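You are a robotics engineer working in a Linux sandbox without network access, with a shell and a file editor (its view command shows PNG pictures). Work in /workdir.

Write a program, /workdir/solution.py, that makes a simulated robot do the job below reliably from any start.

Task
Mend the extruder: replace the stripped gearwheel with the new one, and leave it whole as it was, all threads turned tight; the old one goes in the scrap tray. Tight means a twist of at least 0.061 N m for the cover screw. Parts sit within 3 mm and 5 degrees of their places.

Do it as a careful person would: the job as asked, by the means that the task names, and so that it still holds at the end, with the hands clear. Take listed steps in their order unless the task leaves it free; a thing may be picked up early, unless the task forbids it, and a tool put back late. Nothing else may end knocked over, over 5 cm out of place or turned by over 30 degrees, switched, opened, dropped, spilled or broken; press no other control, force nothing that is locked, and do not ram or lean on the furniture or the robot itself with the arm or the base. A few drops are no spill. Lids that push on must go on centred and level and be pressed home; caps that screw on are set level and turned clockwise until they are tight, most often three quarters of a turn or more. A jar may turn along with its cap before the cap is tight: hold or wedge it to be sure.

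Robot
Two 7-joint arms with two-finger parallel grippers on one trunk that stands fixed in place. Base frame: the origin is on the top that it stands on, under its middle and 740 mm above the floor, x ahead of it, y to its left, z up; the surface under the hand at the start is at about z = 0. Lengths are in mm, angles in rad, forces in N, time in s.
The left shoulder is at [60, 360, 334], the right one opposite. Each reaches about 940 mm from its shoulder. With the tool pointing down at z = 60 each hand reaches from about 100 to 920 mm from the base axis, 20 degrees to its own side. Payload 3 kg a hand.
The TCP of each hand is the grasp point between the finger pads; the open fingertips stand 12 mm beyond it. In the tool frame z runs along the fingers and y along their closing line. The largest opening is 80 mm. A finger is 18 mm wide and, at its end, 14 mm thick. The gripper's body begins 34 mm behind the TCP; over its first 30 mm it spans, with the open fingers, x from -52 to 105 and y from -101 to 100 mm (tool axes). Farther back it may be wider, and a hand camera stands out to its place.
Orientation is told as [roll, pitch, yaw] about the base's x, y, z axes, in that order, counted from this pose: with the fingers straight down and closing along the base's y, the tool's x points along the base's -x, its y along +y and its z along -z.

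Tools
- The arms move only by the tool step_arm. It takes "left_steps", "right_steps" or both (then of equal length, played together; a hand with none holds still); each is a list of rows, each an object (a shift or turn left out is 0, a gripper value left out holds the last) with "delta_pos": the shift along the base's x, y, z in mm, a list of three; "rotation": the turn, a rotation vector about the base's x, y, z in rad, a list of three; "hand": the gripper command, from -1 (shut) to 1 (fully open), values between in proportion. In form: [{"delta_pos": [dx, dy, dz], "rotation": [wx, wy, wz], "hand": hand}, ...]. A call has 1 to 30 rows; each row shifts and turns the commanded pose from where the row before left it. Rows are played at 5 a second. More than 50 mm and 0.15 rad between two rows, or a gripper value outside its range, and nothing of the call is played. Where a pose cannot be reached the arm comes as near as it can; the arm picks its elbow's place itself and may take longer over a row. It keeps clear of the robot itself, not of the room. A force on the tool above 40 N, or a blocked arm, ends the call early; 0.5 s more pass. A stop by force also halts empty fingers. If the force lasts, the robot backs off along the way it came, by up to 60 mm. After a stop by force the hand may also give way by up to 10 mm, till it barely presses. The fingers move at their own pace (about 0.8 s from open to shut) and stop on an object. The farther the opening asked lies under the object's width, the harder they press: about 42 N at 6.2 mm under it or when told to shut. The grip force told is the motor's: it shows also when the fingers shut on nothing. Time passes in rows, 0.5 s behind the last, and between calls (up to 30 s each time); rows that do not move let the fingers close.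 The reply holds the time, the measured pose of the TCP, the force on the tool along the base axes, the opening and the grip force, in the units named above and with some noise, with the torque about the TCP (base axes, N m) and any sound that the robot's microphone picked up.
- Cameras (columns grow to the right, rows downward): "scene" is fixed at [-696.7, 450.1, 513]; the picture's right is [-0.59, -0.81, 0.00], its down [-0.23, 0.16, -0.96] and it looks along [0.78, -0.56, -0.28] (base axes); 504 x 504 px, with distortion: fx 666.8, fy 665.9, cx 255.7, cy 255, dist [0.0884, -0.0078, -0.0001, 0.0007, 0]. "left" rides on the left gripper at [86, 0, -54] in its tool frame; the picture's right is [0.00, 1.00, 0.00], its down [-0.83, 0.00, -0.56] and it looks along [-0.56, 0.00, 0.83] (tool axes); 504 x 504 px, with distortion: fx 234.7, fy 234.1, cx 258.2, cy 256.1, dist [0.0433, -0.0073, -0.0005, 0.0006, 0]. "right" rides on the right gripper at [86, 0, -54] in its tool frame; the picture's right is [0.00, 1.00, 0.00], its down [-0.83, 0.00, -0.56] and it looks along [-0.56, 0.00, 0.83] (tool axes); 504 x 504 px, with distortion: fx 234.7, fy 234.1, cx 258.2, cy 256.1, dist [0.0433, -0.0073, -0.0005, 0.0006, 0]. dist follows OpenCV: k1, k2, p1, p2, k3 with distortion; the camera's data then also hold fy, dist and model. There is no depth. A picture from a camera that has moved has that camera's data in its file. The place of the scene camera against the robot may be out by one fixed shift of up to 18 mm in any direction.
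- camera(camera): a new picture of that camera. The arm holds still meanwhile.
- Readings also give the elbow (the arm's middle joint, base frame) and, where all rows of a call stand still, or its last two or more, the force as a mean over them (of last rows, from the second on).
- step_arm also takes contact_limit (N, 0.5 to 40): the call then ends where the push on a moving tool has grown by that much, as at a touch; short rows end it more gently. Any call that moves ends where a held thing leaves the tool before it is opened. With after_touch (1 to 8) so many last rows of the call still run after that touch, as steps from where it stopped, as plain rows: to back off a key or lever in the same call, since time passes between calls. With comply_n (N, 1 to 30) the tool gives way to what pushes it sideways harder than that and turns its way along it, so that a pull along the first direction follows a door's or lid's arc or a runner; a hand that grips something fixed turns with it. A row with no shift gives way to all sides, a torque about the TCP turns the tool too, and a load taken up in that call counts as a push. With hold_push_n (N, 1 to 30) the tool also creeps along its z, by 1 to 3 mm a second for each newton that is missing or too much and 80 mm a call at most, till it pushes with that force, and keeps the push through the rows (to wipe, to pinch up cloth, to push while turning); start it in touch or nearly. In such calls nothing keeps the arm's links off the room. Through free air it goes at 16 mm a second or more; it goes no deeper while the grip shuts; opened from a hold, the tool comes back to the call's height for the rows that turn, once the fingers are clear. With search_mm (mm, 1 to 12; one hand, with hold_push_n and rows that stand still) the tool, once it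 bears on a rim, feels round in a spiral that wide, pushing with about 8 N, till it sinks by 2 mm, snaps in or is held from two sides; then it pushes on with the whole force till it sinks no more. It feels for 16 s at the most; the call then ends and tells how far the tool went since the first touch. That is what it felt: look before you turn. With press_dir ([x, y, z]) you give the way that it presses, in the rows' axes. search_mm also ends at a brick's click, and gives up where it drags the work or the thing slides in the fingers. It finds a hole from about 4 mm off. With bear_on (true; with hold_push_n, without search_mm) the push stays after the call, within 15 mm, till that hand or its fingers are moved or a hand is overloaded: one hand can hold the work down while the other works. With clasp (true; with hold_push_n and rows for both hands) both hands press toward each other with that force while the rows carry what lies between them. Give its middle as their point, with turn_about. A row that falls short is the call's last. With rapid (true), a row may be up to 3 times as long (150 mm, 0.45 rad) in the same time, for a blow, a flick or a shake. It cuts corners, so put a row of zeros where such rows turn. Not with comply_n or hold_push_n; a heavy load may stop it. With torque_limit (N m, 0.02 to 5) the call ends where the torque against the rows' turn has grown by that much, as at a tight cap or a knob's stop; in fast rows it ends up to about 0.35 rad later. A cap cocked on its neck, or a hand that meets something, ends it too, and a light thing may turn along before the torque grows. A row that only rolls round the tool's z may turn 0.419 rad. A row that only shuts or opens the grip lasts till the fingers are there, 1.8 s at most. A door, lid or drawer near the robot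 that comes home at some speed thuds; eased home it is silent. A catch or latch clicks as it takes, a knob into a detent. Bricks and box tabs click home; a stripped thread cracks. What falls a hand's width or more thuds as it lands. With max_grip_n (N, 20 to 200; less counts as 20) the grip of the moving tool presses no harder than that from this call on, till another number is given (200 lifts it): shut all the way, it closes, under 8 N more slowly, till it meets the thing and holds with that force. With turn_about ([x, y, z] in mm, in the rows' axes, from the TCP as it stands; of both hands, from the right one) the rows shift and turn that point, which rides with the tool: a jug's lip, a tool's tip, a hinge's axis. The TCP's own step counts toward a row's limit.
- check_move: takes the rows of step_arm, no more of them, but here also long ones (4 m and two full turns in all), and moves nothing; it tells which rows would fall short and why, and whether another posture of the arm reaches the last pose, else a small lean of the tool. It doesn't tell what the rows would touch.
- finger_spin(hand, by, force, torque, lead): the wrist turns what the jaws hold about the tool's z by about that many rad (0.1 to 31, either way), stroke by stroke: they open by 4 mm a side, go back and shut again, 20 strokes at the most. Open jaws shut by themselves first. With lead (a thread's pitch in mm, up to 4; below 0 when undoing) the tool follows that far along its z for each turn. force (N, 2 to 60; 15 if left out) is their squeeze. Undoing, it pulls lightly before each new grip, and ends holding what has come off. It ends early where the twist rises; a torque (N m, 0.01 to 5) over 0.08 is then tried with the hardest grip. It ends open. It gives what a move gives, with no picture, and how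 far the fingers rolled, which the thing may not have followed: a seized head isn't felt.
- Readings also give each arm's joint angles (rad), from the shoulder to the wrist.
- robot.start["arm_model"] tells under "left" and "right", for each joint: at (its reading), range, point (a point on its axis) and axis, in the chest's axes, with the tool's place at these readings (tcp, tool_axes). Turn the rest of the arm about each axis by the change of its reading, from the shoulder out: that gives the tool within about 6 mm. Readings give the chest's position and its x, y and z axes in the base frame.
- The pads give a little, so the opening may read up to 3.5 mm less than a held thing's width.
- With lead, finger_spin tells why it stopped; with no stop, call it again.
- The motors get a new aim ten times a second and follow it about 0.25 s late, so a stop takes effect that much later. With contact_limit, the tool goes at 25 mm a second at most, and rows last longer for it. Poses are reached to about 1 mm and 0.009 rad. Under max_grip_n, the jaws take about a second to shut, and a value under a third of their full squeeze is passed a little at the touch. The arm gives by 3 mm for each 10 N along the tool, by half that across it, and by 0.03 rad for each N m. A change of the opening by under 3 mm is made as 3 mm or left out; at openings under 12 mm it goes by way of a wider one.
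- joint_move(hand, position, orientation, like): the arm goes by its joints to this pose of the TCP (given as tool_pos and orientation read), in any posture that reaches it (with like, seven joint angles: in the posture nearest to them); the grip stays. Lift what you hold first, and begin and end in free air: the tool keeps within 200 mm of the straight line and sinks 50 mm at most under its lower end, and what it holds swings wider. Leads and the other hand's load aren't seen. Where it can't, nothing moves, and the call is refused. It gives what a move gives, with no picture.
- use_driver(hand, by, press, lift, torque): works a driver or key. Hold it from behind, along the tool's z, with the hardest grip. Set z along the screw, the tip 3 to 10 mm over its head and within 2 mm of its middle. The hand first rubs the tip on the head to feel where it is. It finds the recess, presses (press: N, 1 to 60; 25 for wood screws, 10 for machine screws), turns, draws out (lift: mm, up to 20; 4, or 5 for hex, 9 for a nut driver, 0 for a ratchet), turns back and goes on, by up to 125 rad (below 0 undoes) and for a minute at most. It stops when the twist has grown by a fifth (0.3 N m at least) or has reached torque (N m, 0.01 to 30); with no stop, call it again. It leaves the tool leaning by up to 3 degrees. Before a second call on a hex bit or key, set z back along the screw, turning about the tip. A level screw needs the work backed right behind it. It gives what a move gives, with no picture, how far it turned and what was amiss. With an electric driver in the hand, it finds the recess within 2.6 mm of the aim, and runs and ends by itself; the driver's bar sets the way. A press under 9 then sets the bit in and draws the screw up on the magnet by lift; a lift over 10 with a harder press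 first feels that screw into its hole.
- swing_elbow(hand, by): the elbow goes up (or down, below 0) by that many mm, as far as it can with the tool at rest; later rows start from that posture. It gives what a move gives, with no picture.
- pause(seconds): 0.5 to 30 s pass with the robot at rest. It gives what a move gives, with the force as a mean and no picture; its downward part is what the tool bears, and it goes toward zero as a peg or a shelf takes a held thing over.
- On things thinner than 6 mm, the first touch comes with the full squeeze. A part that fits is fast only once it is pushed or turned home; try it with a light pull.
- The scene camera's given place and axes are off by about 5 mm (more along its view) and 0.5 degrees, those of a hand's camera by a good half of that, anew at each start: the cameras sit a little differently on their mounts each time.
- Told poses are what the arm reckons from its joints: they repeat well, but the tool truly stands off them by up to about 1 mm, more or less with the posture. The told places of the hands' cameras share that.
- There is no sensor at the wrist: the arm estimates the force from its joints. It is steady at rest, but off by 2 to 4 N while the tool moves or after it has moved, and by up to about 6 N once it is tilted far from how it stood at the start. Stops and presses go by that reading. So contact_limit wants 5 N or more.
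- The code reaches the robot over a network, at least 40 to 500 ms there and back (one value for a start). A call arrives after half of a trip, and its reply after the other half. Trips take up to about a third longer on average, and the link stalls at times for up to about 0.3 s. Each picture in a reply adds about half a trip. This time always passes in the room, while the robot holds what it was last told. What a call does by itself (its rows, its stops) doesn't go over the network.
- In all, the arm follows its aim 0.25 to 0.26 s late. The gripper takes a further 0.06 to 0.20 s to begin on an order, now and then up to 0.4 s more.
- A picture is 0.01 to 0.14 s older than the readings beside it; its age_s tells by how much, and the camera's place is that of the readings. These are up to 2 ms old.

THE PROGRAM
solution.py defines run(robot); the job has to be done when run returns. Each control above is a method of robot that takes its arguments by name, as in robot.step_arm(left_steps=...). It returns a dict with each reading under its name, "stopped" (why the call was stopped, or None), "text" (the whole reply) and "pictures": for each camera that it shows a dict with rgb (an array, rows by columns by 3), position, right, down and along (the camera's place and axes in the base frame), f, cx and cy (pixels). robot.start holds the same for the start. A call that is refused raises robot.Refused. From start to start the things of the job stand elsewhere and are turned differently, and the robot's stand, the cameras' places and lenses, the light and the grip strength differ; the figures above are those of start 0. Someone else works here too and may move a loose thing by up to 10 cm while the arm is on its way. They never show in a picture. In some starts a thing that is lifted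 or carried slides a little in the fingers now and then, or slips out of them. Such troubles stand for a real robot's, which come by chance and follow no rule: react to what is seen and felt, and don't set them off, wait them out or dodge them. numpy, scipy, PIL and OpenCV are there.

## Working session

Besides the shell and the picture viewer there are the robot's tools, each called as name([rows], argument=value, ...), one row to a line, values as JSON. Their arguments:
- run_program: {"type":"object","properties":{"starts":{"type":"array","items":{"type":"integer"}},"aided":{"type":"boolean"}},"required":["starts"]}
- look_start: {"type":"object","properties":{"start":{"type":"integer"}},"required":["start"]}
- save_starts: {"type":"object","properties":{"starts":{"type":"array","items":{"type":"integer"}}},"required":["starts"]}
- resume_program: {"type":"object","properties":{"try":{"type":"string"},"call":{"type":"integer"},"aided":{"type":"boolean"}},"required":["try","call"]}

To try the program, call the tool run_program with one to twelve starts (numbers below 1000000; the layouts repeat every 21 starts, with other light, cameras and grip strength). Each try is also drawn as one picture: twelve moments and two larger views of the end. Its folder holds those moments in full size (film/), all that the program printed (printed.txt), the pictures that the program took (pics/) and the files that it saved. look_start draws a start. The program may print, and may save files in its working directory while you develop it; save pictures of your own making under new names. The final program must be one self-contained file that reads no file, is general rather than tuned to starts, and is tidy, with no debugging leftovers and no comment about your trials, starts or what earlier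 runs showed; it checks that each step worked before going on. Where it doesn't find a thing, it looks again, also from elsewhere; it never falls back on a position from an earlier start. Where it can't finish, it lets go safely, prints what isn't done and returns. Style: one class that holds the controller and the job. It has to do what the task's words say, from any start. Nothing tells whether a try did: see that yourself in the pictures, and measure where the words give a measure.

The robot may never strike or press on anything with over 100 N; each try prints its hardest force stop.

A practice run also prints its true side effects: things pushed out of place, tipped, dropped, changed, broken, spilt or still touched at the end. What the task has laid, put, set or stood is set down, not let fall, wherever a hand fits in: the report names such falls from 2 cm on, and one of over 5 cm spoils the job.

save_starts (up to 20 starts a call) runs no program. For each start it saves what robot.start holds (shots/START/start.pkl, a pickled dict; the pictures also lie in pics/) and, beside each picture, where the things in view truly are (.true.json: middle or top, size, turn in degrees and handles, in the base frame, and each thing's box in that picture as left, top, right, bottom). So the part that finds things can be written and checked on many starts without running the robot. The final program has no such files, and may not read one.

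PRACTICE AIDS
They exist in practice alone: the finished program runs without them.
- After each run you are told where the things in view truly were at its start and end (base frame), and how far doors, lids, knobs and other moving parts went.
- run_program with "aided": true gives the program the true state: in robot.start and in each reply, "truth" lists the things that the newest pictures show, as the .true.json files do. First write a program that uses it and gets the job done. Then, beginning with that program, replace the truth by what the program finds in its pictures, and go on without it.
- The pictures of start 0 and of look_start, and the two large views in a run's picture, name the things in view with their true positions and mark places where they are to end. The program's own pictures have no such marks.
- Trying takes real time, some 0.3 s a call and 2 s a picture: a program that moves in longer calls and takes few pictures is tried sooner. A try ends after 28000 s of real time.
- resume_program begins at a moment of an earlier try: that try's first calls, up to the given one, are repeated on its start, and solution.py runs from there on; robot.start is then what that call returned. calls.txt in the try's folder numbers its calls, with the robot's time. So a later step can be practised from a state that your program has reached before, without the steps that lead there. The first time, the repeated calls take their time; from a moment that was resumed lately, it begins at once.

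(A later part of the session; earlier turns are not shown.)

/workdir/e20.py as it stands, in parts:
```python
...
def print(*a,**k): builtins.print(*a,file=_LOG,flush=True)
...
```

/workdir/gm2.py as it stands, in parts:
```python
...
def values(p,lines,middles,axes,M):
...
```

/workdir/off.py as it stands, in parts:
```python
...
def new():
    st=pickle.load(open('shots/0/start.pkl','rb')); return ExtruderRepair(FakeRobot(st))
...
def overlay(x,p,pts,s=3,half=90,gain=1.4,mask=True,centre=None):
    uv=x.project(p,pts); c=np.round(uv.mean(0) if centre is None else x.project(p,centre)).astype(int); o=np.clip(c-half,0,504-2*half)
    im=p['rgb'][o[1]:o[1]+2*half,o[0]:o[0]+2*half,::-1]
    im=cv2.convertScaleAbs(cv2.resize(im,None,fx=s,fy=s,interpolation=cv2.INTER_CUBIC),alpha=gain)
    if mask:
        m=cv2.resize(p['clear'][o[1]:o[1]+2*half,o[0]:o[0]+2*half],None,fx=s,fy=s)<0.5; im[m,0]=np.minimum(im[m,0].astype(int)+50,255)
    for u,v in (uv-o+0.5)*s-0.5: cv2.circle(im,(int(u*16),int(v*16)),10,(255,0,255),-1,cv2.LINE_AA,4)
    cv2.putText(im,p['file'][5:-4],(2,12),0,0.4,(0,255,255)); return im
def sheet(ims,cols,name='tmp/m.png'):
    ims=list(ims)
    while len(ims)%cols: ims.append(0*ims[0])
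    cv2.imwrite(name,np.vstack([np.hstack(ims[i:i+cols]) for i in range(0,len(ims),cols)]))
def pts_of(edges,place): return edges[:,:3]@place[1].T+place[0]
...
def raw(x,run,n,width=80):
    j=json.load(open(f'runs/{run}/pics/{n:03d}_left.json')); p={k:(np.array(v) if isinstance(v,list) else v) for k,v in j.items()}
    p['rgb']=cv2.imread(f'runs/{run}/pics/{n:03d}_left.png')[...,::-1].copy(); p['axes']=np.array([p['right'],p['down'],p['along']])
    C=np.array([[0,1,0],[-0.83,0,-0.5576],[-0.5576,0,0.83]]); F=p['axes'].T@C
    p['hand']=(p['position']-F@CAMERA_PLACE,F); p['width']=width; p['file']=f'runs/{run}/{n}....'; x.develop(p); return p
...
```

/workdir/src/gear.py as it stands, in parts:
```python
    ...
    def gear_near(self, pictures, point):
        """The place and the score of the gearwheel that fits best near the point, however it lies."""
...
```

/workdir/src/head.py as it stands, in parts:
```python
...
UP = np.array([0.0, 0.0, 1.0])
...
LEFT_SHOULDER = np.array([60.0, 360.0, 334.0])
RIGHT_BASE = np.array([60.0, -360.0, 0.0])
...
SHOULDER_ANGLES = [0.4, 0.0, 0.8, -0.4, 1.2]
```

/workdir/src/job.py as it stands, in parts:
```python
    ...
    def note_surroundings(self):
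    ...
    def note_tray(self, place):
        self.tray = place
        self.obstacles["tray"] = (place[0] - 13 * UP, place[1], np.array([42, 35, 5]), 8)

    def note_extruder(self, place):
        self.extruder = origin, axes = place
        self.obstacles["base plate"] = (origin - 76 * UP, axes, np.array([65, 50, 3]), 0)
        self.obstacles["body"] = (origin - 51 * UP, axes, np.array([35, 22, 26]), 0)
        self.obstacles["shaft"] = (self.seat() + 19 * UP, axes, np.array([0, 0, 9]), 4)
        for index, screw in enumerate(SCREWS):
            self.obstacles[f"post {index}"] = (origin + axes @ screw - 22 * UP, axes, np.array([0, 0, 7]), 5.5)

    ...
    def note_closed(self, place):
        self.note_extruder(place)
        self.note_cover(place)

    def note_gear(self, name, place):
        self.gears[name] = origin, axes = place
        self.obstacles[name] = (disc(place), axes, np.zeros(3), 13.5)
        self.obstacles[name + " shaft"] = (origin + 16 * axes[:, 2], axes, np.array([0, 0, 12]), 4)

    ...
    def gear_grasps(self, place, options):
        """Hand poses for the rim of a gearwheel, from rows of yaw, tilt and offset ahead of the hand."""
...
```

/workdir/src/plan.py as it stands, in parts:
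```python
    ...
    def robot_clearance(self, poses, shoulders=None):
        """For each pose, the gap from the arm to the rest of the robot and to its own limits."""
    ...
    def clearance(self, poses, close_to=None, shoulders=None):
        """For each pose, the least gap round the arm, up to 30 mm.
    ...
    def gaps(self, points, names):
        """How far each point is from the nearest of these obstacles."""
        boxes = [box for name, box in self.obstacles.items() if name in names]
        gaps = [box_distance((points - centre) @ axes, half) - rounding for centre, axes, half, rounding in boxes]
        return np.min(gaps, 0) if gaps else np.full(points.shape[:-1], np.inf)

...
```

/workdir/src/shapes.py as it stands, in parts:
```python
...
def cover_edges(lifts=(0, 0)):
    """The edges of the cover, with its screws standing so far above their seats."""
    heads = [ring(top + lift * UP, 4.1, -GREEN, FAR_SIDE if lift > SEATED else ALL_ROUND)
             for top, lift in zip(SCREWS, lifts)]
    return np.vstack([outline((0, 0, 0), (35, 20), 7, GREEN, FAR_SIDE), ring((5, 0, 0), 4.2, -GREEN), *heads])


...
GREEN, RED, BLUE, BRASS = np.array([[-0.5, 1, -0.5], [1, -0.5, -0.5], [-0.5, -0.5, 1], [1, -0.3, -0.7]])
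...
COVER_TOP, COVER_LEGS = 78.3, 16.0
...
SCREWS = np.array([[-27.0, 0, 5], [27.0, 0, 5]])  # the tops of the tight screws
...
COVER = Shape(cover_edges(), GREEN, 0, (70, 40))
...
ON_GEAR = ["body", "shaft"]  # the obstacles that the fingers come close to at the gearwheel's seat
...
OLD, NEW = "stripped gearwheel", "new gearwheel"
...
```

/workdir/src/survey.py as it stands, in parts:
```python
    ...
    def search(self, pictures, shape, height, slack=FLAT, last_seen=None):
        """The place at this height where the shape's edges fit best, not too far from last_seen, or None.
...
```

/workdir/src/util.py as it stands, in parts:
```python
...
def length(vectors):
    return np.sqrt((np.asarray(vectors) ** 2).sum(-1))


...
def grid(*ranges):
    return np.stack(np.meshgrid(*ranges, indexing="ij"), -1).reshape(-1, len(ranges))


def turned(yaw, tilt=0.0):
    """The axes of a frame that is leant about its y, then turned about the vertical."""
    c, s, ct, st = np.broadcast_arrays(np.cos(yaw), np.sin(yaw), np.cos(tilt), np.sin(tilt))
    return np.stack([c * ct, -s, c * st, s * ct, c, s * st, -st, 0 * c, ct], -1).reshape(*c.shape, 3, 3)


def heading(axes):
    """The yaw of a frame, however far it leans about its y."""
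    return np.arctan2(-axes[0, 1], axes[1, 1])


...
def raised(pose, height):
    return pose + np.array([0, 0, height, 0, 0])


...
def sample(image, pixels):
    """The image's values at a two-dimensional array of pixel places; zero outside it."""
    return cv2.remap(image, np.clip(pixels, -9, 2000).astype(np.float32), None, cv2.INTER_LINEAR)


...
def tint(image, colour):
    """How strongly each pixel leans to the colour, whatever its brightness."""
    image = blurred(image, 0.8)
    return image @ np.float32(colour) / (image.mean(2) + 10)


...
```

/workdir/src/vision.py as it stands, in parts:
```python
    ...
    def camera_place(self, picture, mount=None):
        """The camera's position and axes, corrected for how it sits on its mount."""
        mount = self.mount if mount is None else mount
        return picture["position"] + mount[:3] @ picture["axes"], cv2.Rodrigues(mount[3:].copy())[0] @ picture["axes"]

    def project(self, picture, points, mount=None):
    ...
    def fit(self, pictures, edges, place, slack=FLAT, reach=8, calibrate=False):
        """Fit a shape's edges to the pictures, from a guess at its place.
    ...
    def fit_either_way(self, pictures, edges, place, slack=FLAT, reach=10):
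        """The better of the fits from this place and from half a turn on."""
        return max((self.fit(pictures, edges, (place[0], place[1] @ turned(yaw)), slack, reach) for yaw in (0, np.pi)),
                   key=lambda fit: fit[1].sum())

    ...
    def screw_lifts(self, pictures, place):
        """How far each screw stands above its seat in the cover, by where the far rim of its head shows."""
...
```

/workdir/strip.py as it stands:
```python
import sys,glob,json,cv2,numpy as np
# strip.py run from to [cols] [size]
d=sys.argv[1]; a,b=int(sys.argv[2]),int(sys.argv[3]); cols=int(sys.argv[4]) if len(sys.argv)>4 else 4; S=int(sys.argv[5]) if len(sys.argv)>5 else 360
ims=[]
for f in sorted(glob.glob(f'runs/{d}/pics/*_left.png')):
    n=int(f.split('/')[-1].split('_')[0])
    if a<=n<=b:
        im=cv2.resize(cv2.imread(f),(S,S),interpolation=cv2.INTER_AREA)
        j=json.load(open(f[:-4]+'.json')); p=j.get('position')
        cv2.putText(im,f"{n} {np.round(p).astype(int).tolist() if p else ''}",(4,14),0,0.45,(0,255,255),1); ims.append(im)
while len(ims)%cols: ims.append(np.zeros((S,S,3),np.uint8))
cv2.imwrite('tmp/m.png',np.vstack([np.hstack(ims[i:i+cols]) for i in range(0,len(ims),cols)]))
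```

View /workdir/tmp/m.png

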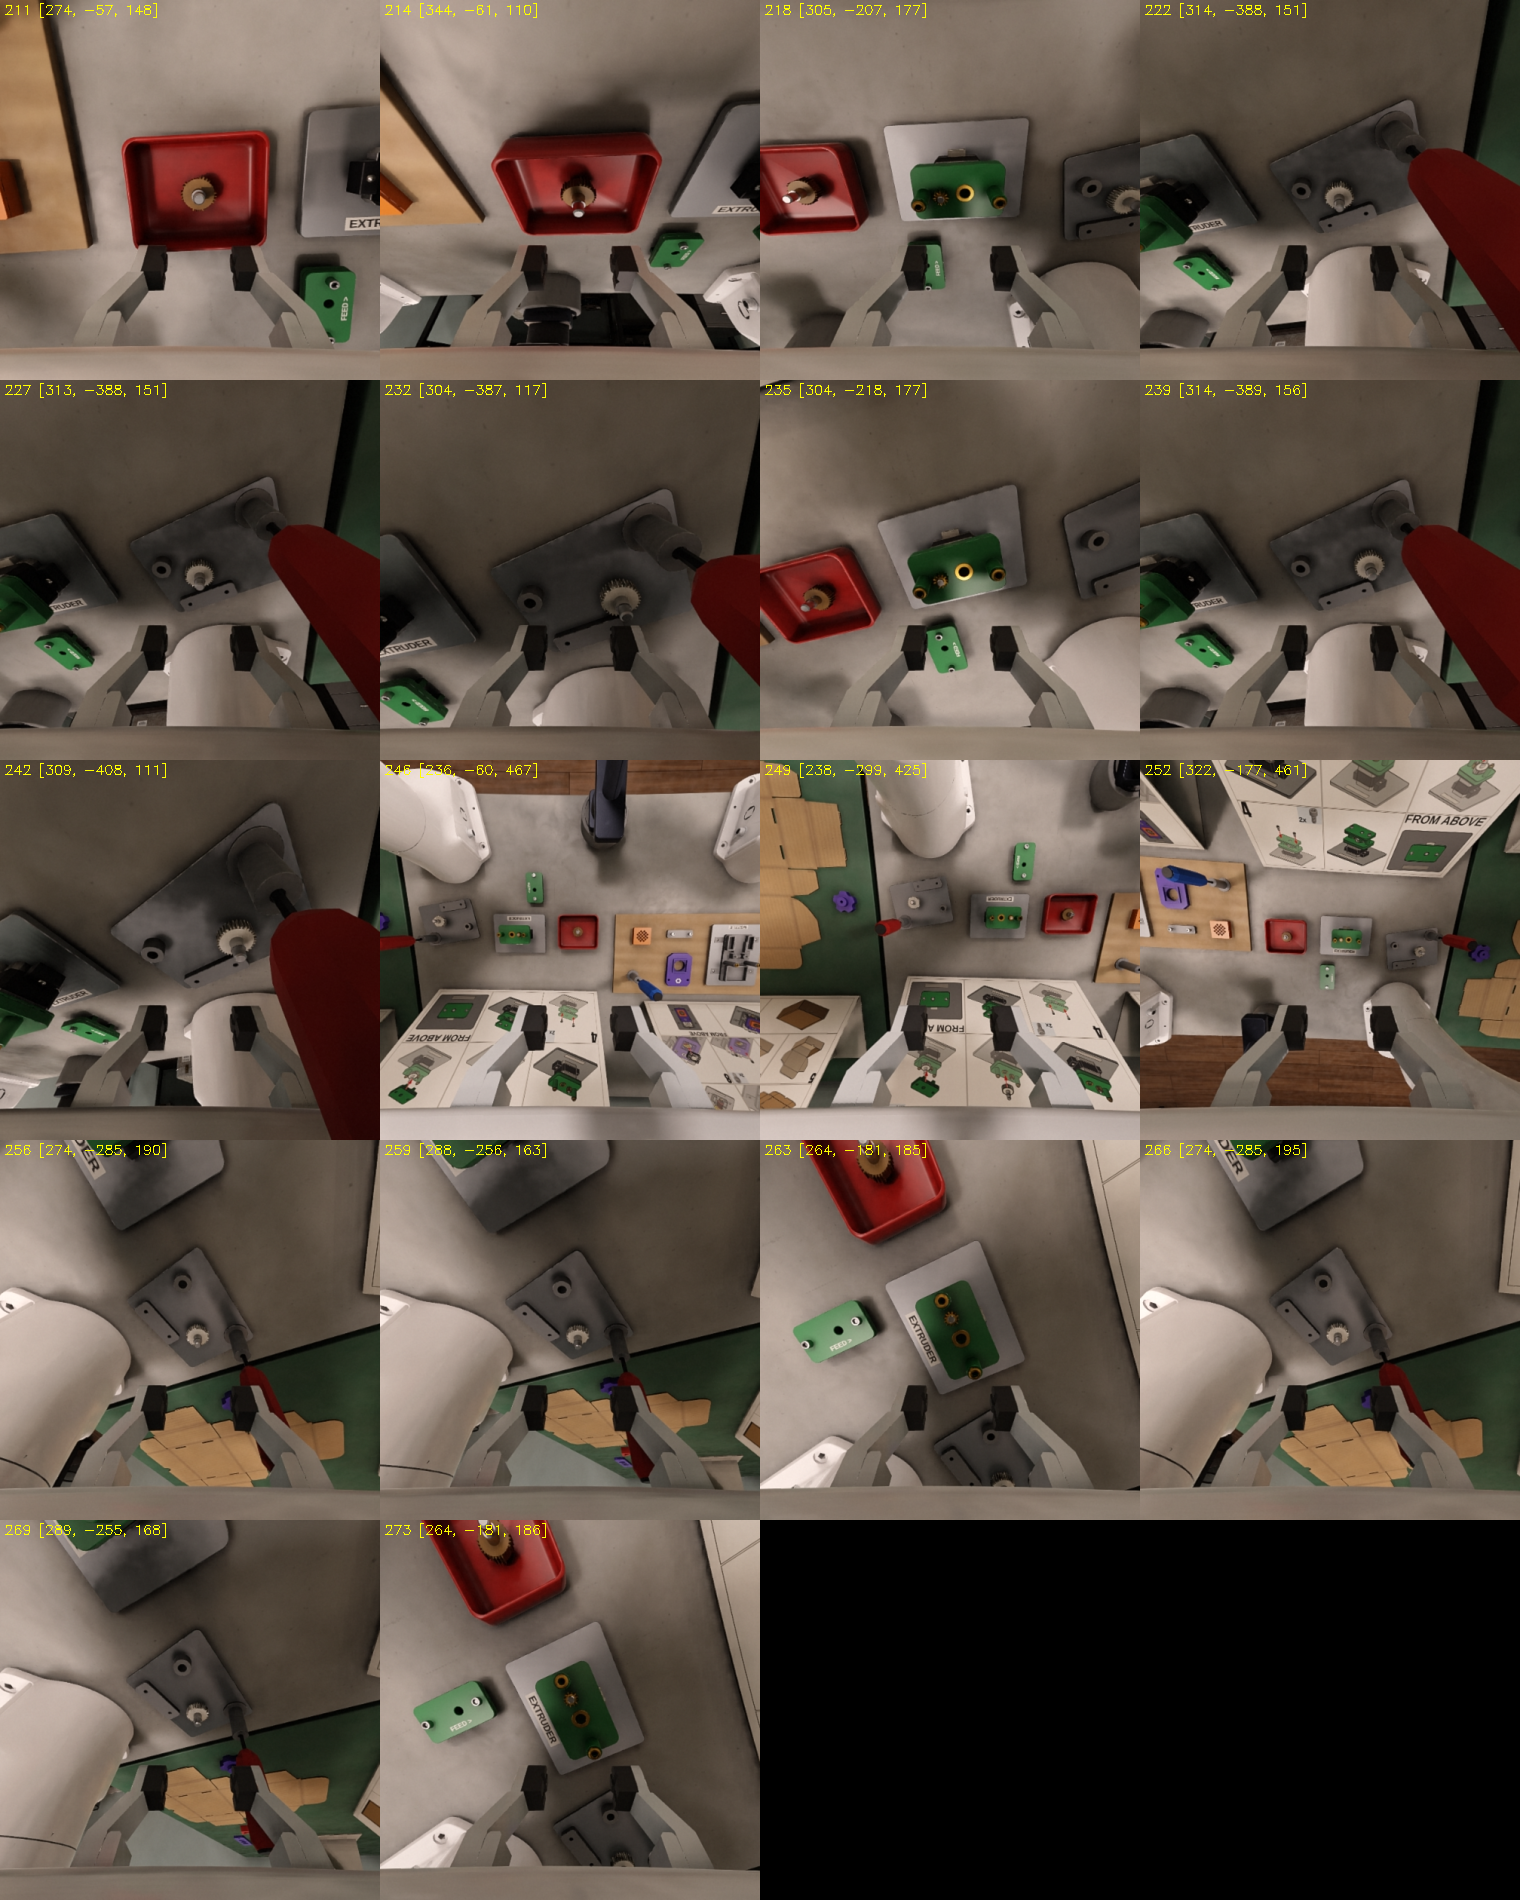

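```bash
cd /workdir && awk '{t=$2; printf "%s:%s%.1f ", $1, substr($4,1,2), t-p; p=t}' runs/053_start229/calls.txt | tr ' ' '\n' | tail -175 | tr '\n' ' '; echo; ls runs/053_start229/ runs/053_start229/pics | grep -v json | tail -16 | tr '\n' ' '; python3 strip.py 053_start229 400 600 4 380
```

```text
315:st3.2 316:st1.5 317:st3.1 318:st1.2 319:st3.2 320:st1.0 321:st3.2 322:st1.2 323:st3.2 324:st1.0 325:st0.8 326:st1.4 327:ch0.3 328:st3.0 329:ca0.1 330:st0.9 331:ch0.3 332:st2.8 333:ca0.1 334:st1.1 335:st1.0 336:st0.9 337:st1.0 338:st1.6 339:st1.4 340:st1.6 341:st1.2 342:st1.6 343:st1.4 344:st1.6 345:st1.2 346:st1.6 347:st1.4 348:st1.6 349:st1.2 350:st1.6 351:st1.9 352:st1.5 353:st1.0 354:st1.8 355:st1.5 356:st1.6 357:st1.1 358:st1.6 359:st1.4 360:st1.6 361:st1.0 362:st1.7 363:st1.5 364:st1.6 365:st0.9 366:st1.7 367:st1.5 368:st1.5 369:st1.2 370:st1.6 371:st1.0 372:st1.6 373:st1.0 374:st1.8 375:st1.4 376:st1.8 377:st1.2 378:st1.6 379:st1.4 380:st1.6 381:st1.0 382:st1.6 383:st1.4 384:st1.6 385:st1.0 386:st1.6 387:st1.4 388:st1.6 389:st1.0 390:st1.6 391:st1.4 392:st1.6 393:st1.0 394:st1.6 395:st1.4 396:st1.6 397:st1.0 398:st1.6 399:st1.4 400:st1.6 401:st1.2 402:st1.6 403:st1.4 404:st1.6 405:st1.1 406:st1.5 407:st1.5 408:st1.6 409:st1.0 410:st1.6 411:st1.4 412:st1.7 413:st1.1 414:st1.6 415:st1.6 416:st1.6 417:st1.0 418:st1.6 419:st1.4 420:st0.8 421:st1.4 422:ch0.3 423:st2.2 424:ca0.1 425:st0.9 426:ch0.3 427:st2.8 428:ca0.1 429:st1.1 430:st1.2 431:st0.8 432:st1.2 433:st1.6 434:st1.0 435:st1.6 436:st1.0 437:st1.6 438:st1.1 439:st1.6 440:st1.0 441:st1.6 442:st1.4 443:st1.6 444:st1.2 445:st1.7 446:st1.0 447:st1.6 448:st1.1 449:st1.7 450:st1.4 451:st1.6 452:st1.0 453:st1.6 454:st1.0 455:st1.5 456:st1.0 457:st2.6 458:st1.0 459:st0.8 460:st1.4 461:st0.8 462:ch0.3 463:st6.5 464:ca0.1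 465:st1.1 466:st1.2 467:st0.8 468:st1.0 469:st2.6 470:st1.5 471:st2.6 472:st1.0 473:st2.6 474:st1.5 475:st2.6 476:st1.3 477:st2.7 478:st1.0 479:st2.6 480:st1.3 481:st1.0 482:st1.5 483:st0.8 484:st1.4 485:ch0.2 486:st1.4 487:ca0.1 488:ch0.2 489:st2.2 
290_left.png 293_left.png 296_left.png 299_left.png 302_left.png 306_left.png 310_left.png 315_left.png 318_left.png 329_left.png 371_left.png 375_left.png 470_left.png 474_left.png 512_left.png 536_left.png 
```

View /workdir/tmp/m.png

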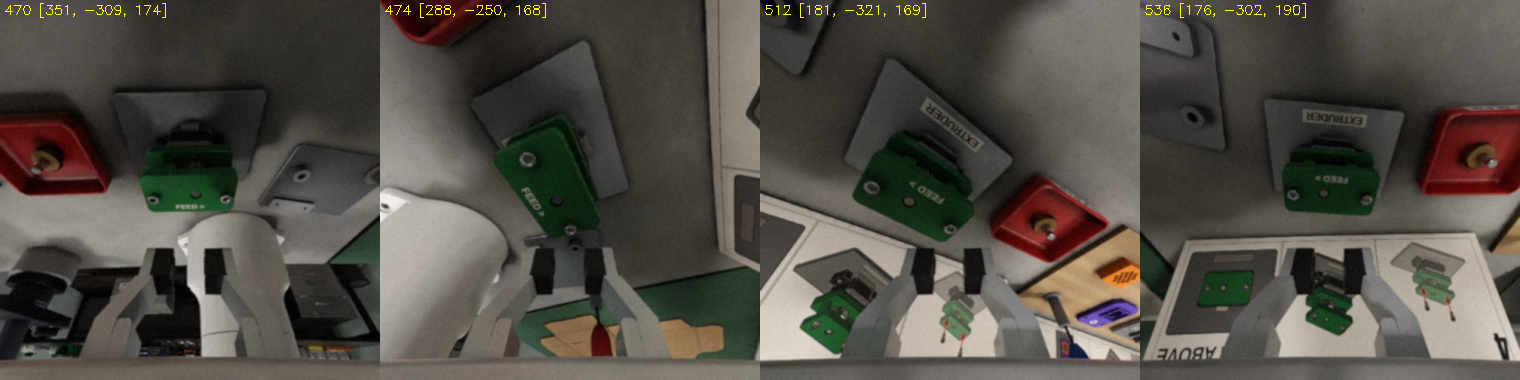

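```bash
cd /workdir && cat > e59.py <<'E'
exec(open('off.py').read())
def calib(run):
    x=new(); N=sorted(int(f.split('/')[-1][:3]) for f in glob.glob(f'runs/{run}/pics/*_left.png'))[1:]
    P={}
    def get(n,w=80):
        if n not in P: P[n]=raw(x,run,n,w)
        return P[n]
    k=0
    while get(N[k])['position'][2]>330: k+=1
    x.overviews=[get(n) for n in N[max(0,k-3):k]]
    place=x.search(x.overviews,COVER,COVER_TOP); pics=[get(n) for n in N[k:k+5]]
    place,seen=x.fit_either_way(pics,COVER.edges,place,reach=16)
    place,_=x.fit(pics+x.overviews,COVER.edges,place,reach=14,calibrate=True); x.note_closed(place); x.mount_slack=np.zeros(6); x.note_surroundings()
    return x,N
if __name__=='__main__':
    run='053_start229'; x,N=calib(run); print(x.mount,x.extruder[0]); ims=[]
    for n in (371,470,536):
        p=raw(x,run,n,16); place,seen=x.fit([p],cover_edges((0,0)),x.extruder); place,seen=x.fit([p],cover_edges((0,0)),place)
        print(n,place[0],np.degrees(heading(place[1])),seen,x.screw_lifts([p],place)); ims.append(overlay(x,p,pts_of(cover_edges(),place)[::3],s=4,half=80,gain=1.8))
        lifts=np.arange(-1,9,0.5); green=tint(p['image'],GREEN); tops=(SCREWS[:,None]+lifts[:,None]*UP)@place[1].T+place[0]; away=place[0]-x.camera_place(p)[0]
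        arc=turned(np.arctan2(away[1],away[0])+np.linspace(-1,1,9))[:,:,0]; i,o=(sample(green,x.project(p,tops.reshape(-1,1,3)+r*arc)) for r in (3.8,5.0)); print((o-i).mean(1).reshape(2,-1))
    sheet(ims,3)
E
export OMP_NUM_THREADS=1 OPENBLAS_NUM_THREADS=1; python3 e59.py
```

```text
[ 3.15 -0.5   1.11  0.   -0.   -0.  ] [ 253.69 -304.72   78.3 ]
371 [ 254.57 -303.85   78.3 ] -89.18977191009297 [0.81] [0.2 4.5]
[[ 0.18  0.21  0.23  0.23  0.2   0.13  0.05 -0.02 -0.06 -0.08 -0.09 -0.1  -0.11 -0.12 -0.11 -0.11 -0.09 -0.08 -0.06 -0.04]
 [ 0.04  0.05  0.06  0.08  0.09  0.11  0.13  0.16  0.19  0.23  0.27  0.29  0.25  0.16  0.02 -0.11 -0.17 -0.17 -0.15 -0.1 ]]
470 [ 253.18 -302.51   78.3 ] -92.18996329122754 [0.92] [0.6 0.5]
[[ 0.16  0.2   0.24  0.27  0.26  0.2   0.11  0.02 -0.04 -0.07 -0.08 -0.1  -0.12 -0.13 -0.14 -0.14 -0.13 -0.12 -0.09 -0.06]
 [ 0.2   0.24  0.29  0.32  0.3   0.24  0.16  0.09  0.03 -0.01 -0.03 -0.04 -0.05 -0.08 -0.12 -0.15 -0.18 -0.18 -0.17 -0.14]]
536 [ 252.09 -302.93   78.3 ] -94.39549094129092 [0.79] [1.6 0.9]
[[ 0.12  0.15  0.19  0.23  0.28  0.31  0.3   0.27  0.19  0.11  0.04 -0.01 -0.03 -0.04 -0.05 -0.05 -0.07 -0.09 -0.11 -0.11]
 [ 0.16  0.21  0.27  0.31  0.32  0.28  0.22  0.14  0.07  0.04  0.03  0.03  0.02  0.   -0.02 -0.04 -0.06 -0.07 -0.07 -0.08]]
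```

View /workdir/tmp/m.png

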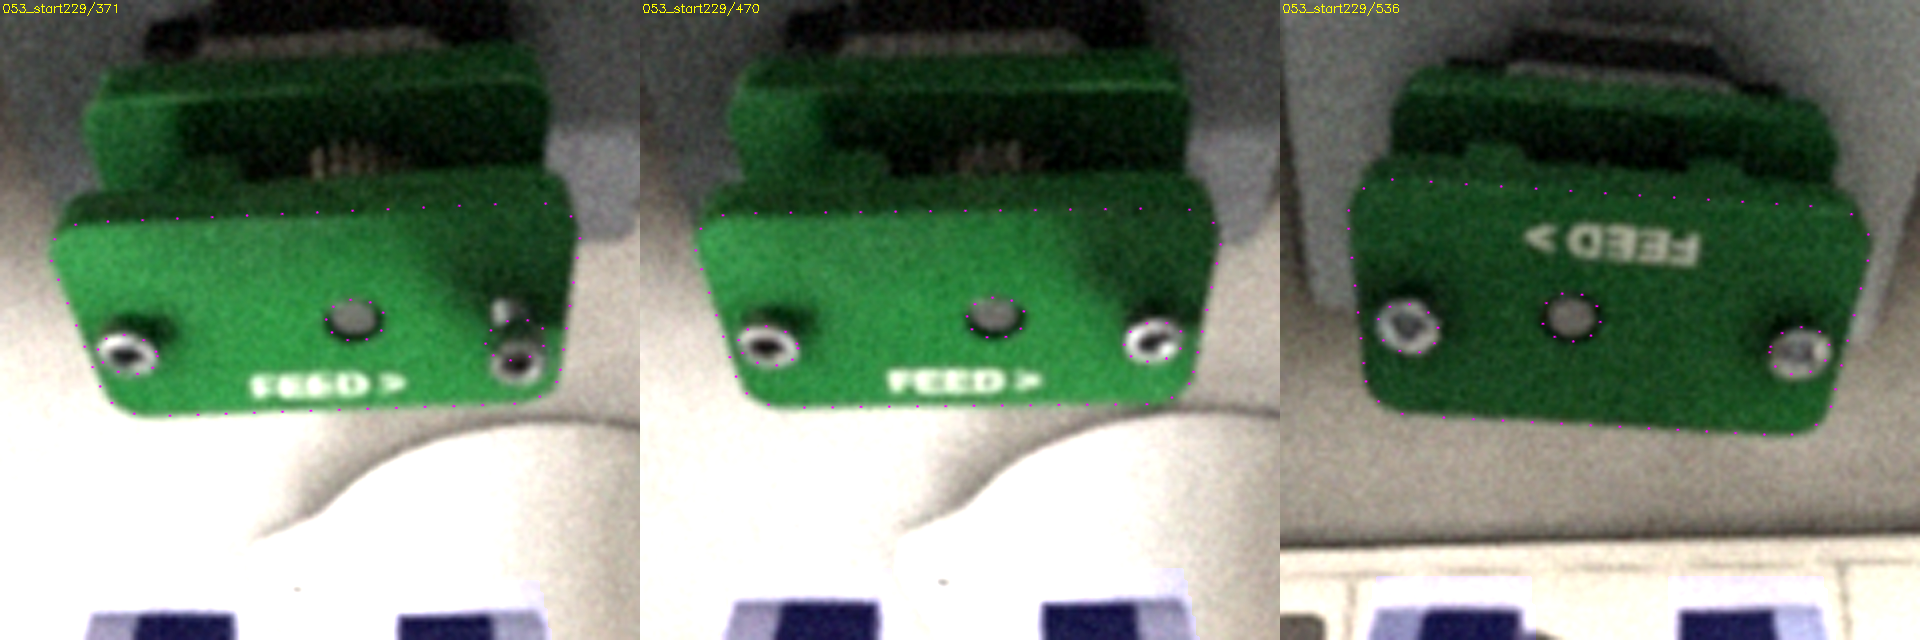

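```bash
cd /workdir && cat > e60.py <<'E'
exec(open('e59.py').read().split("if __name__")[0])
run='053_start225'; x,N=calib(run)
x.overviews=[raw(x,run,n,37) for n in (246,249,252)]; x.note_surroundings()
P=[raw(x,run,n,37) for n in (256,259)]; pl,s=x.gear_near(P,np.array([224,-396,15.])); print(pl[0],s,{k:v[0] for k,v in x.obstacles.items() if 'driver' in k})
x.note_gear(NEW,pl); x.opening=37; x.aim=np.array([270,-280,150,-1,0.2])
pickle.dump((x.obstacles,x.extruder,pl),open('tmp/s225.pkl','wb'))
close=[NEW,NEW+' shaft',*ON_GEAR]
for name,options in (('now',grid(np.arange(-5.4,0.8,0.1),np.arange(-0.5,0.85,0.1),[0,-4,4])),):
    G=x.gear_grasps(pl,options); g=x.clearance(G,close,SHOULDER_ANGLES); r=x.robot_clearance(G,SHOULDER_ANGLES)
    ob=x.obstacles; x.obstacles={k:v for k,v in ob.items() if k!='red driver'}; g2=x.clearance(G,close,SHOULDER_ANGLES); x.obstacles=ob
    for i in np.argsort(-g)[:14]: print(options[i],g[i].round(1),'robot',r[i].round(1),'nodriver',g2[i].round(1),'raised',x.clearance(raised(G[i],14),close,SHOULDER_ANGLES),x.clearance(raised(G[i],28),None,SHOULDER_ANGLES))
    print((r>2).sum(), 'robot-feasible yaws', np.unique(options[r>2,0]).round(1), np.unique(options[r>2,1]).round(1))
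E
export OMP_NUM_THREADS=1 OPENBLAS_NUM_THREADS=1; python3 e60.py
```

```text
[ 223.77 -395.8     4.79] 3.029645479022281 {'red driver': array([ 268.44, -419.98,  112.  ]), 'red driver socket': array([ 268.44, -419.98,   40.  ]), 'blue driver': array([362.59,  90.88, 112.  ]), 'blue driver socket': array([362.59,  90.88,  40.  ])}
[-4.   0.1 -4. ] -0.7 robot -0.4 nodriver -0.4 raised [-0.65] [-0.65]
[-4. -0.  4.] -1.3 robot -0.1 nodriver -0.1 raised [-0.57] [-0.57]
[-4.1 -0.   4. ] -1.4 robot 0.3 nodriver 0.3 raised [0.27] [0.27]
[-4.   0.1  0. ] -1.6 robot -1.6 nodriver -1.6 raised [-0.93] [-1.01]
[-4.1  0.1 -4. ] -1.8 robot -1.8 nodriver -1.8 raised [0.62] [0.56]
[-3.3 -0.   4. ] -2.0 robot -2.0 nodriver -2.0 raised [-2.] [-2.]
[-3.2 -0.   4. ] -3.9 robot -2.2 nodriver -2.2 raised [-2.17] [-2.17]
[-4.2 -0.   0. ] -4.7 robot -1.4 nodriver -1.4 raised [-1.36] [-1.32]
[-4.1 -0.   0. ] -4.7 robot 1.0 nodriver 1.0 raised [1.01] [1.01]
[-4. -0.  0.] -4.7 robot 1.0 nodriver 1.0 raised [-0.39] [-0.39]
[-3.3 -0.   0. ] -4.7 robot 1.0 nodriver 1.0 raised [-1.35] [-1.35]
[-3.9 -0.   4. ] -4.9 robot -0.4 nodriver -0.4 raised [-4.87] [-4.87]
[ 0.7  0.8 -4. ] -5.0 robot 30.6 nodriver -6.0 raised [-6.34] [-9.2]
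[0.4 0.5 0. ] -5.0 robot 17.2 nodriver -6.7 raised [-10.17] [-10.17]
288 robot-feasible yaws [-4.2 -4.1 -4.  -3.9 -3.8 -3.7 -3.6 -3.5 -3.4 -3.3 -3.2 -3.1 -3.  -2.9 -2.8 -2.7 -2.6 -2.5 -2.4 -2.3 -2.2 -1.   0.1  0.2  0.3  0.4  0.5  0.6  0.7] [-0.5 -0.4 -0.3 -0.2 -0.1 -0.   0.1  0.2  0.3  0.4  0.5  0.6  0.7  0.8]
```

```bash
cd /workdir && cat > e61.py <<'E'
exec(open('off.py').read())
L={221:((279,-309),(253,-205),(237,-438),(475,-199,-96)),222:((346,-366),(253,-205),(241,-406),(507,-207,-99)),223:((247,-417),(253,-205),(301,-419),(505,-207,-85)),
224:((283,-363),(253,-205),(248,-417),(499,-216,-101)),225:((223,-365),(253,-205),(268,-420),(502,-215,-91)),226:((251,-416),(253,-305),(183,-527),(503,-312,-102)),
227:((210,-315),(253,-205),(226,-426),(458,-232,-94)),228:((306,-350),(253,-205),(224,-420),(497,-217,-100)),229:((315,-410),(253,-305),(204,-519),(474,-306,-88)),
231:((137,-228),(253,-305),(205,-515),(467,-303,-84)),232:((337,-282),(253,-155),(237,-366),(476,-183,-88))}
def scene(k):
    g,e,d,l=L[k]; x=new(); x.note_extruder((np.r_[e,COVER_TOP],turned(-np.pi/2))); x.note_tray((np.r_[248,e[1]+150,26],turned(-np.pi/2)))
    x.obstacles['red driver']=(np.r_[d,112.],np.eye(3),np.array([0,0,30]),12.5); x.obstacles['red driver socket']=(np.r_[d,40.],np.eye(3),np.array([0,0,40]),9)
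    a=turned(np.radians(l[2]+90),0.47); foot=np.r_[l[:2],0]-68*a[:,0]*[1,1,0]/np.cos(.47)
    x.obstacles['leaflet']=(foot+a@[30,0,150],a,np.array([30,218,150]),0); x.opening=37
    return x,np.array(g,float)
close=[NEW,NEW+' shaft',*ON_GEAR]
def best(x,G):
    r=x.robot_clearance(G,SHOULDER_ANGLES); G=G[r>-6]
    if not len(G): return -9
    g=x.clearance(G,close,SHOULDER_ANGLES); i=np.argsort(-g)[:60]
    return np.minimum(g[i],np.minimum(x.clearance(raised(G[i],14),close,SHOULDER_ANGLES),x.clearance(raised(G[i],28),None,SHOULDER_ANGLES))).max()
if __name__=='__main__':
  rs=np.random.default_rng(1); R=[]; t0=time.time()
  quick=grid(np.arange(-5.4,0.8,0.3),np.arange(-0.3,0.7,0.3),[0]); O=grid(np.arange(-5.4,0.8,0.1),np.arange(-0.5,0.85,0.1),[0,-4,4])
  while time.time()-t0<150:
    k=list(L)[rs.integers(len(L))]; x,g=scene(k); a=rs.uniform(0,6.28); p=np.r_[g+rs.uniform(30,100)*np.array([np.cos(a),np.sin(a)]),2.]
    if x.gaps(p+11*UP,x.obstacles)<18 or length(p[:2]-RIGHT_BASE[:2])<120: continue
    pl=(p,np.eye(3)); x.note_gear(NEW,pl)
    b=best(x,x.gear_grasps(pl,quick))
    if b<4: b=best(x,x.gear_grasps(pl,O))
    c=best(x,raised(x.gear_grasps(pl,O),15)) if b<4 else b
    R.append((b,c))
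    if b<1.5: print(k,p[:2].round(),'drv',round(length(p[:2]-L[k][2])),'base',round(length(p[:2]-RIGHT_BASE[:2])),'leaf',x.gaps(p,{'leaflet'}).round(),'reach',round(length(p[:2]-LEFT_SHOULDER[:2])),'rim',round(b,1),'shaft',round(c,1),flush=True)
  R=np.array(R); print(len(R),(R>1.5).mean(0),(R>-2).mean(0))
E
export OMP_NUM_THREADS=1 OPENBLAS_NUM_THREADS=1; python3 e61.py | tail -70
```

```text
222 [ 392. -450.] drv 158 base 344 leaf 41.0 reach 876 rim 0.4 shaft 6.7
226 [ 261. -512.] drv 79 base 252 leaf 131.0 reach 895 rim -9 shaft -9
223 [ 277. -489.] drv 74 base 252 leaf 189.0 reach 876 rim -8.4 shaft -8.2
223 [ 253. -500.] drv 94 base 238 leaf 215.0 reach 881 rim -38.1 shaft -12.3
223 [ 274. -445.] drv 38 base 230 leaf 183.0 reach 833 rim -7.2 shaft -4.7
225 [ 241. -417.] drv 27 base 190 leaf 189.0 reach 797 rim -4.7 shaft -1.2
225 [ 178. -384.] drv 97 base 121 leaf 253.0 reach 753 rim -5.8 shaft -5.8
226 [ 183. -457.] drv 70 base 157 leaf 215.0 reach 827 rim -1.8 shaft 1.2
225 [ 183. -391.] drv 90 base 126 leaf 248.0 reach 761 rim -5.4 shaft -5.4
231 [ 184. -313.] drv 203 base 133 leaf 214.0 reach 684 rim -1.9 shaft 2.6
223 [ 264. -484.] drv 75 base 239 leaf 200.0 reach 869 rim -9.3 shaft -8.3
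222 [ 321. -446.] drv 90 base 275 leaf 91.0 reach 848 rim -0.9 shaft 1.7
223 [ 249. -503.] drv 99 base 237 leaf 220.0 reach 884 rim -9 shaft -10.7
222 [ 269. -428.] drv 35 base 220 leaf 138.0 reach 815 rim -2.8 shaft -2.0
224 [ 209. -404.] drv 41 base 155 leaf 182.0 reach 778 rim -8.2 shaft -8.8
223 [ 270. -499.] drv 86 base 252 leaf 198.0 reach 884 rim -9.8 shaft -9.2
223 [ 269. -447.] drv 43 base 227 leaf 188.0 reach 834 rim -7.8 shaft -5.7
223 [ 196. -446.] drv 108 base 161 leaf 260.0 reach 817 rim -4.3 shaft -2.7
224 [ 268. -436.] drv 27 base 221 leaf 124.0 reach 822 rim -6.7 shaft -6.0
229 [ 325. -504.] drv 122 base 302 leaf 88.0 reach 904 rim -21.8 shaft -4.1
225 [ 220. -419.] drv 48 base 171 leaf 210.0 reach 795 rim -8.2 shaft -4.6
223 [ 321. -460.] drv 46 base 280 leaf 138.0 reach 861 rim -7.8 shaft -8.3
224 [ 328. -442.] drv 84 base 280 leaf 67.0 reach 845 rim -2.6 shaft 0.2
226 [ 168. -442.] drv 86 base 136 leaf 232.0 reach 809 rim 0.7 shaft 0.7
223 [ 203. -447.] drv 102 base 167 leaf 254.0 reach 820 rim -3.0 shaft -2.1
225 [ 175. -414.] drv 94 base 127 leaf 256.0 reach 783 rim -5.5 shaft -5.5
223 [ 272. -447.] drv 40 base 229 leaf 185.0 reach 834 rim -8.4 shaft -4.8
226 [ 189. -478.] drv 50 base 174 leaf 205.0 reach 848 rim -5.5 shaft -5.5
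222 [ 272. -433.] drv 41 base 224 leaf 136.0 reach 820 rim -1.2 shaft -1.4
229 [ 371. -470.] drv 174 base 330 leaf 41.0 reach 886 rim -2.0 shaft 7.5
224 [ 276. -455.] drv 48 base 236 leaf 121.0 reach 843 rim -6.3 shaft -4.2
224 [ 203. -417.] drv 45 base 154 leaf 188.0 reach 790 rim -8.5 shaft -8.3
225 [ 204. -389.] drv 71 base 147 leaf 227.0 reach 763 rim -2.7 shaft 0.4
225 [ 190. -391.] drv 84 base 133 leaf 241.0 reach 762 rim -4.4 shaft -3.8
223 [ 239. -501.] drv 103 base 228 leaf 228.0 reach 879 rim -9 shaft -31.6
223 [ 197. -502.] drv 133 base 197 leaf 269.0 reach 872 rim -9 shaft -9
229 [ 357. -499.] drv 154 base 327 leaf 56.0 reach 908 rim -9 shaft -17.0
225 [ 184. -379.] drv 94 base 125 leaf 248.0 reach 749 rim -5.8 shaft -5.5
226 [ 197. -466.] drv 63 base 173 leaf 199.0 reach 837 rim 0.9 shaft 1.8
223 [ 243. -461.] drv 71 base 209 leaf 215.0 reach 841 rim -8.0 shaft -5.3
223 [ 274. -493.] drv 78 base 252 leaf 193.0 reach 879 rim -9.2 shaft -8.3
226 [ 228. -506.] drv 50 base 223 leaf 163.0 reach 882 rim -9 shaft -9
226 [ 208. -493.] drv 43 base 199 leaf 184.0 reach 866 rim -9 shaft -9
225 [ 188. -437.] drv 82 base 149 leaf 243.0 reach 807 rim -7.2 shaft -3.6
229 [ 350. -490.] drv 149 base 318 leaf 62.0 reach 898 rim -11.0 shaft 1.1
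226 [ 233. -508.] drv 53 base 228 leaf 159.0 reach 885 rim -9 shaft -9
225 [ 253. -392.] drv 31 base 196 leaf 178.0 reach 777 rim -0.0 shaft 2.0
226 [ 281. -496.] drv 103 base 260 leaf 111.0 reach 884 rim -1.0 shaft 1.4
222 [ 292. -447.] drv 65 base 247 leaf 119.0 reach 839 rim -5.1 shaft -1.9
227 [ 155. -285.] drv 158 base 121 leaf 231.0 reach 652 rim -1.3 shaft 1.7
223 [ 314. -443.] drv 28 base 267 leaf 143.0 reach 842 rim -6.9 shaft -7.4
223 [ 222. -489.] drv 106 base 207 leaf 242.0 reach 864 rim -21.7 shaft -6.0
223 [ 240. -454.] drv 71 base 203 leaf 218.0 reach 834 rim -5.8 shaft -8.1
231 [ 181. -304.] drv 212 base 133 leaf 216.0 reach 675 rim -2.4 shaft 3.4
231 [  64. -238.] drv 311 base 122 leaf 326.0 reach 598 rim -2.5 shaft -2.1
226 [ 184. -486.] drv 41 base 177 leaf 208.0 reach 855 rim -9 shaft -9
225 [ 245. -440.] drv 30 base 202 leaf 185.0 reach 821 rim -6.9 shaft -5.8
223 [ 266. -455.] drv 50 base 227 leaf 192.0 reach 840 rim -6.2 shaft -6.7
223 [ 295. -477.] drv 59 base 263 leaf 168.0 reach 870 rim -8.4 shaft -8.4
224 [ 278. -458.] drv 50 base 239 leaf 120.0 reach 846 rim -8.4 shaft -7.5
227 [ 182. -379.] drv 64 base 124 leaf 197.0 reach 749 rim -3.4 shaft -3.4
223 [ 189. -487.] drv 131 base 181 leaf 273.0 reach 856 rim -9 shaft -22.6
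225 [ 239. -464.] drv 52 base 207 leaf 194.0 reach 843 rim -5.6 shaft -5.7
224 [ 212. -397.] drv 41 base 157 leaf 180.0 reach 772 rim -8.0 shaft -8.9
224 [ 273. -447.] drv 38 base 230 leaf 122.0 reach 834 rim -5.7 shaft -5.3
223 [ 312. -456.] drv 39 base 269 leaf 147.0 reach 854 rim -8.0 shaft -7.7
224 [ 206. -414.] drv 42 base 155 leaf 185.0 reach 787 rim -8.2 shaft -8.9
226 [ 174. -406.] drv 122 base 123 leaf 235.0 reach 774 rim 0.8 shaft 1.5
222 [ 338. -464.] drv 114 base 297 leaf 86.0 reach 870 rim 1.4 shaft 3.4
1104 [0.87 0.88] [0.9  0.91]
```

```bash
cd /workdir && cat > e62.py <<'E'
import glob,re,numpy as np
seen={}
for f in sorted(glob.glob('runs/*/log.txt')):
    s=f.split('/')[1].split('start')[-1]; t=open(f).read()
    i=t.find('> fit_new_gear'); 
    if i<0: continue
    j=t.find('hold = True',i); m=re.findall(r'new\[(-?\d+),(-?\d+),(-?\d+)\]',t[:j if j>0 else None])
    d=re.findall(r'drv\[(-?\d+),(-?\d+)',t)
    if not m: continue
    a,b=np.array(m[0],int),np.array(m[-1],int); mv=np.linalg.norm(a-b)>8
    if mv or s not in seen: seen[s]=(a,b,d[0] if d else None) if mv else None
print(len(seen),sum(v is not None for v in seen.values()))
for s,v in seen.items():
    if v: print(s,v[0],v[1],v[1][:2]-v[0][:2],'drv',v[2] and round(np.linalg.norm(v[1][:2]-np.array(v[2],int))),'base',round(np.linalg.norm(v[1][:2]-[60,-360])))
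E
python3 e62.py
```

```text
54 54
1 [ 337 -282   16] [ 253 -162   62] [-84 120] drv 205 base 277
6 [ 318 -357   16] [ 363 -164   14] [ 45 193] drv 292 base 361
13 [ 247 -417   20] [ 254 -208   62] [  7 209] drv 216 base 246
17 [ 210 -315   26] [ 254 -209   62] [ 44 106] drv 219 base 246
2 [ 339 -247   16] [ 253 -409   62] [ -86 -162] drv 209 base 199
9 [ 282 -164   16] [ 201 -161   62] [-81   3] drv 205 base 244
49 [ 141 -220   16] [ 252 -158   62] [111  62] drv 239 base 279
52 [ 119 -107   16] [ 253 -210   62] [ 134 -103] drv 220 base 244
53 [ 279 -309   16] [ 254 -209   62] [-25 100] drv 230 base 246
57 [ 223 -365   20] [ 253 -209   62] [ 30 156] drv 212 base 245
66 [  39 -180   16] [ 203 -159   62] [164  21] drv 229 base 247
50 [ 319 -366   16] [ 254 -210   62] [-65 156] drv 207 base 245
54 [ 346 -366   16] [ 253 -208   62] [-93 158] drv 197 base 246
56 [ 283 -363   20] [ 253 -208   62] [-30 155] drv 209 base 246
60 [ 306 -350   16] [ 254 -210   62] [-52 140] drv 212 base 245
44 [ 339 -247   16] [ 260 -380   62] [ -79 -133] drv 239 base 201
51 [ 282 -164   16] [ 203 -160   62] [-79   4] drv 206 base 246
61 [ 315 -410   16] [ 253 -310   62] [-62 100] drv 215 base 199
68 [ 149 -101   16] [ 253 -209   62] [ 104 -108] drv 217 base 245
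87 [  39 -180   16] [ 203 -160   62] [164  20] drv 228 base 246
58 [ 251 -416   16] [ 253 -310   62] [  2 106] drv 228 base 199
63 [ 137 -228   16] [ 253 -311   62] [116 -83] drv 210 base 199
73 [ 119 -107   16] [ 254 -209   62] [ 135 -102] drv 221 base 246
71 [ 319 -366   16] [ 252 -208   62] [-67 158] drv 209 base 245
72 [ 282 -164   16] [ 203 -160   62] [-79   4] drv 206 base 246
74 [ 279 -309   16] [ 254 -208   62] [-25 101] drv 231 base 246
75 [ 346 -366   16] [ 253 -209   62] [-93 157] drv 197 base 245
76 [ 247 -417   20] [ 254 -211   62] [  7 206] drv 213 base 245
77 [ 283 -363   20] [ 253 -210   62] [-30 153] drv 207 base 244
78 [ 223 -365   20] [ 253 -208   62] [ 30 157] drv 213 base 246
86 [ 339 -247   16] [ 253 -410   62] [ -86 -163] drv 208 base 199
107 [ 339 -247   16] [ 254 -411   62] [ -85 -164] drv 207 base 201
79 [ 251 -416   16] [ 253 -310   62] [  2 106] drv 228 base 199
80 [ 210 -315   26] [ 253 -209   62] [ 43 106] drv 219 base 245
81 [ 306 -350   16] [ 253 -209   62] [-53 141] drv 213 base 245
82 [ 315 -410   16] [ 253 -309   62] [-62 101] drv 216 base 200
84 [ 137 -228   16] [ 252 -311   62] [115 -83] drv 209 base 198
85 [ 337 -282   16] [ 253 -159   62] [-84 123] drv 208 base 279
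88 [ 314 -334   16] [ 253 -209   62] [-61 125] drv 211 base 245
89 [ 149 -101   16] [ 254 -210   62] [ 105 -109] drv 216 base 245
90 [ 318 -357   16] [ 252 -208   62] [-66 149] drv 234 base 245
91 [ 141 -220   16] [ 253 -160   62] [112  60] drv 236 base 278
108 [  39 -180   16] [ 202 -160   62] [163  20] drv 228 base 245
92 [ 319 -366   16] [ 253 -208   62] [-66 158] drv 209 base 246
128 [ 339 -247   16] [ 253 -409   62] [ -86 -162] drv 209 base 199
93 [ 282 -164   16] [ 203 -159   62] [-79   5] drv 207 base 247
149 [ 339 -247   16] [ 254 -409   62] [ -85 -162] drv 209 base 200
94 [ 119 -107   16] [ 253 -211   62] [ 134 -104] drv 219 base 244
95 [ 279 -309   16] [ 253 -209   62] [-26 100] drv 230 base 245
20 [  98 -106   16] [ 203 -160   62] [105 -54] drv 193 base 246
209 [  98 -106   16] [ 101 -184   13] [  3 -78] drv 217 base 181
104 [  98 -106   16] [ 203 -159   62] [105 -53] drv 194 base 247
134 [ 319 -366   16] [166 -34  29] [-153  332] drv 391 base 343
137 [ 279 -309   16] [ 11 -57  14] [-268  252] drv 443 base 307
```

```bash
cd /workdir && sed -i "s/t=open(f).read()/t=re.sub(' +',' ',open(f).read())/; s/m=re.findall(r'new/j=j if j>0 else len(t); m=re.findall(r'new/" e62.py && python3 e62.py | head -30
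```

```text
54 5
6 [ 318 -357   16] [ 363 -164   14] [ 45 193] drv 292 base 361
52 [ 119 -107   16] [193 -18  14] [74 89] drv 413 base 367
66 [  39 -180   16] [ -18 -239   14] [-57 -59] drv 316 base 144
51 [ 282 -164   16] [ 303 -221   14] [ 21 -57] drv 161 base 280
137 [ 279 -309   16] [ 329 -311   16] [50 -2] drv 157 base 273
```

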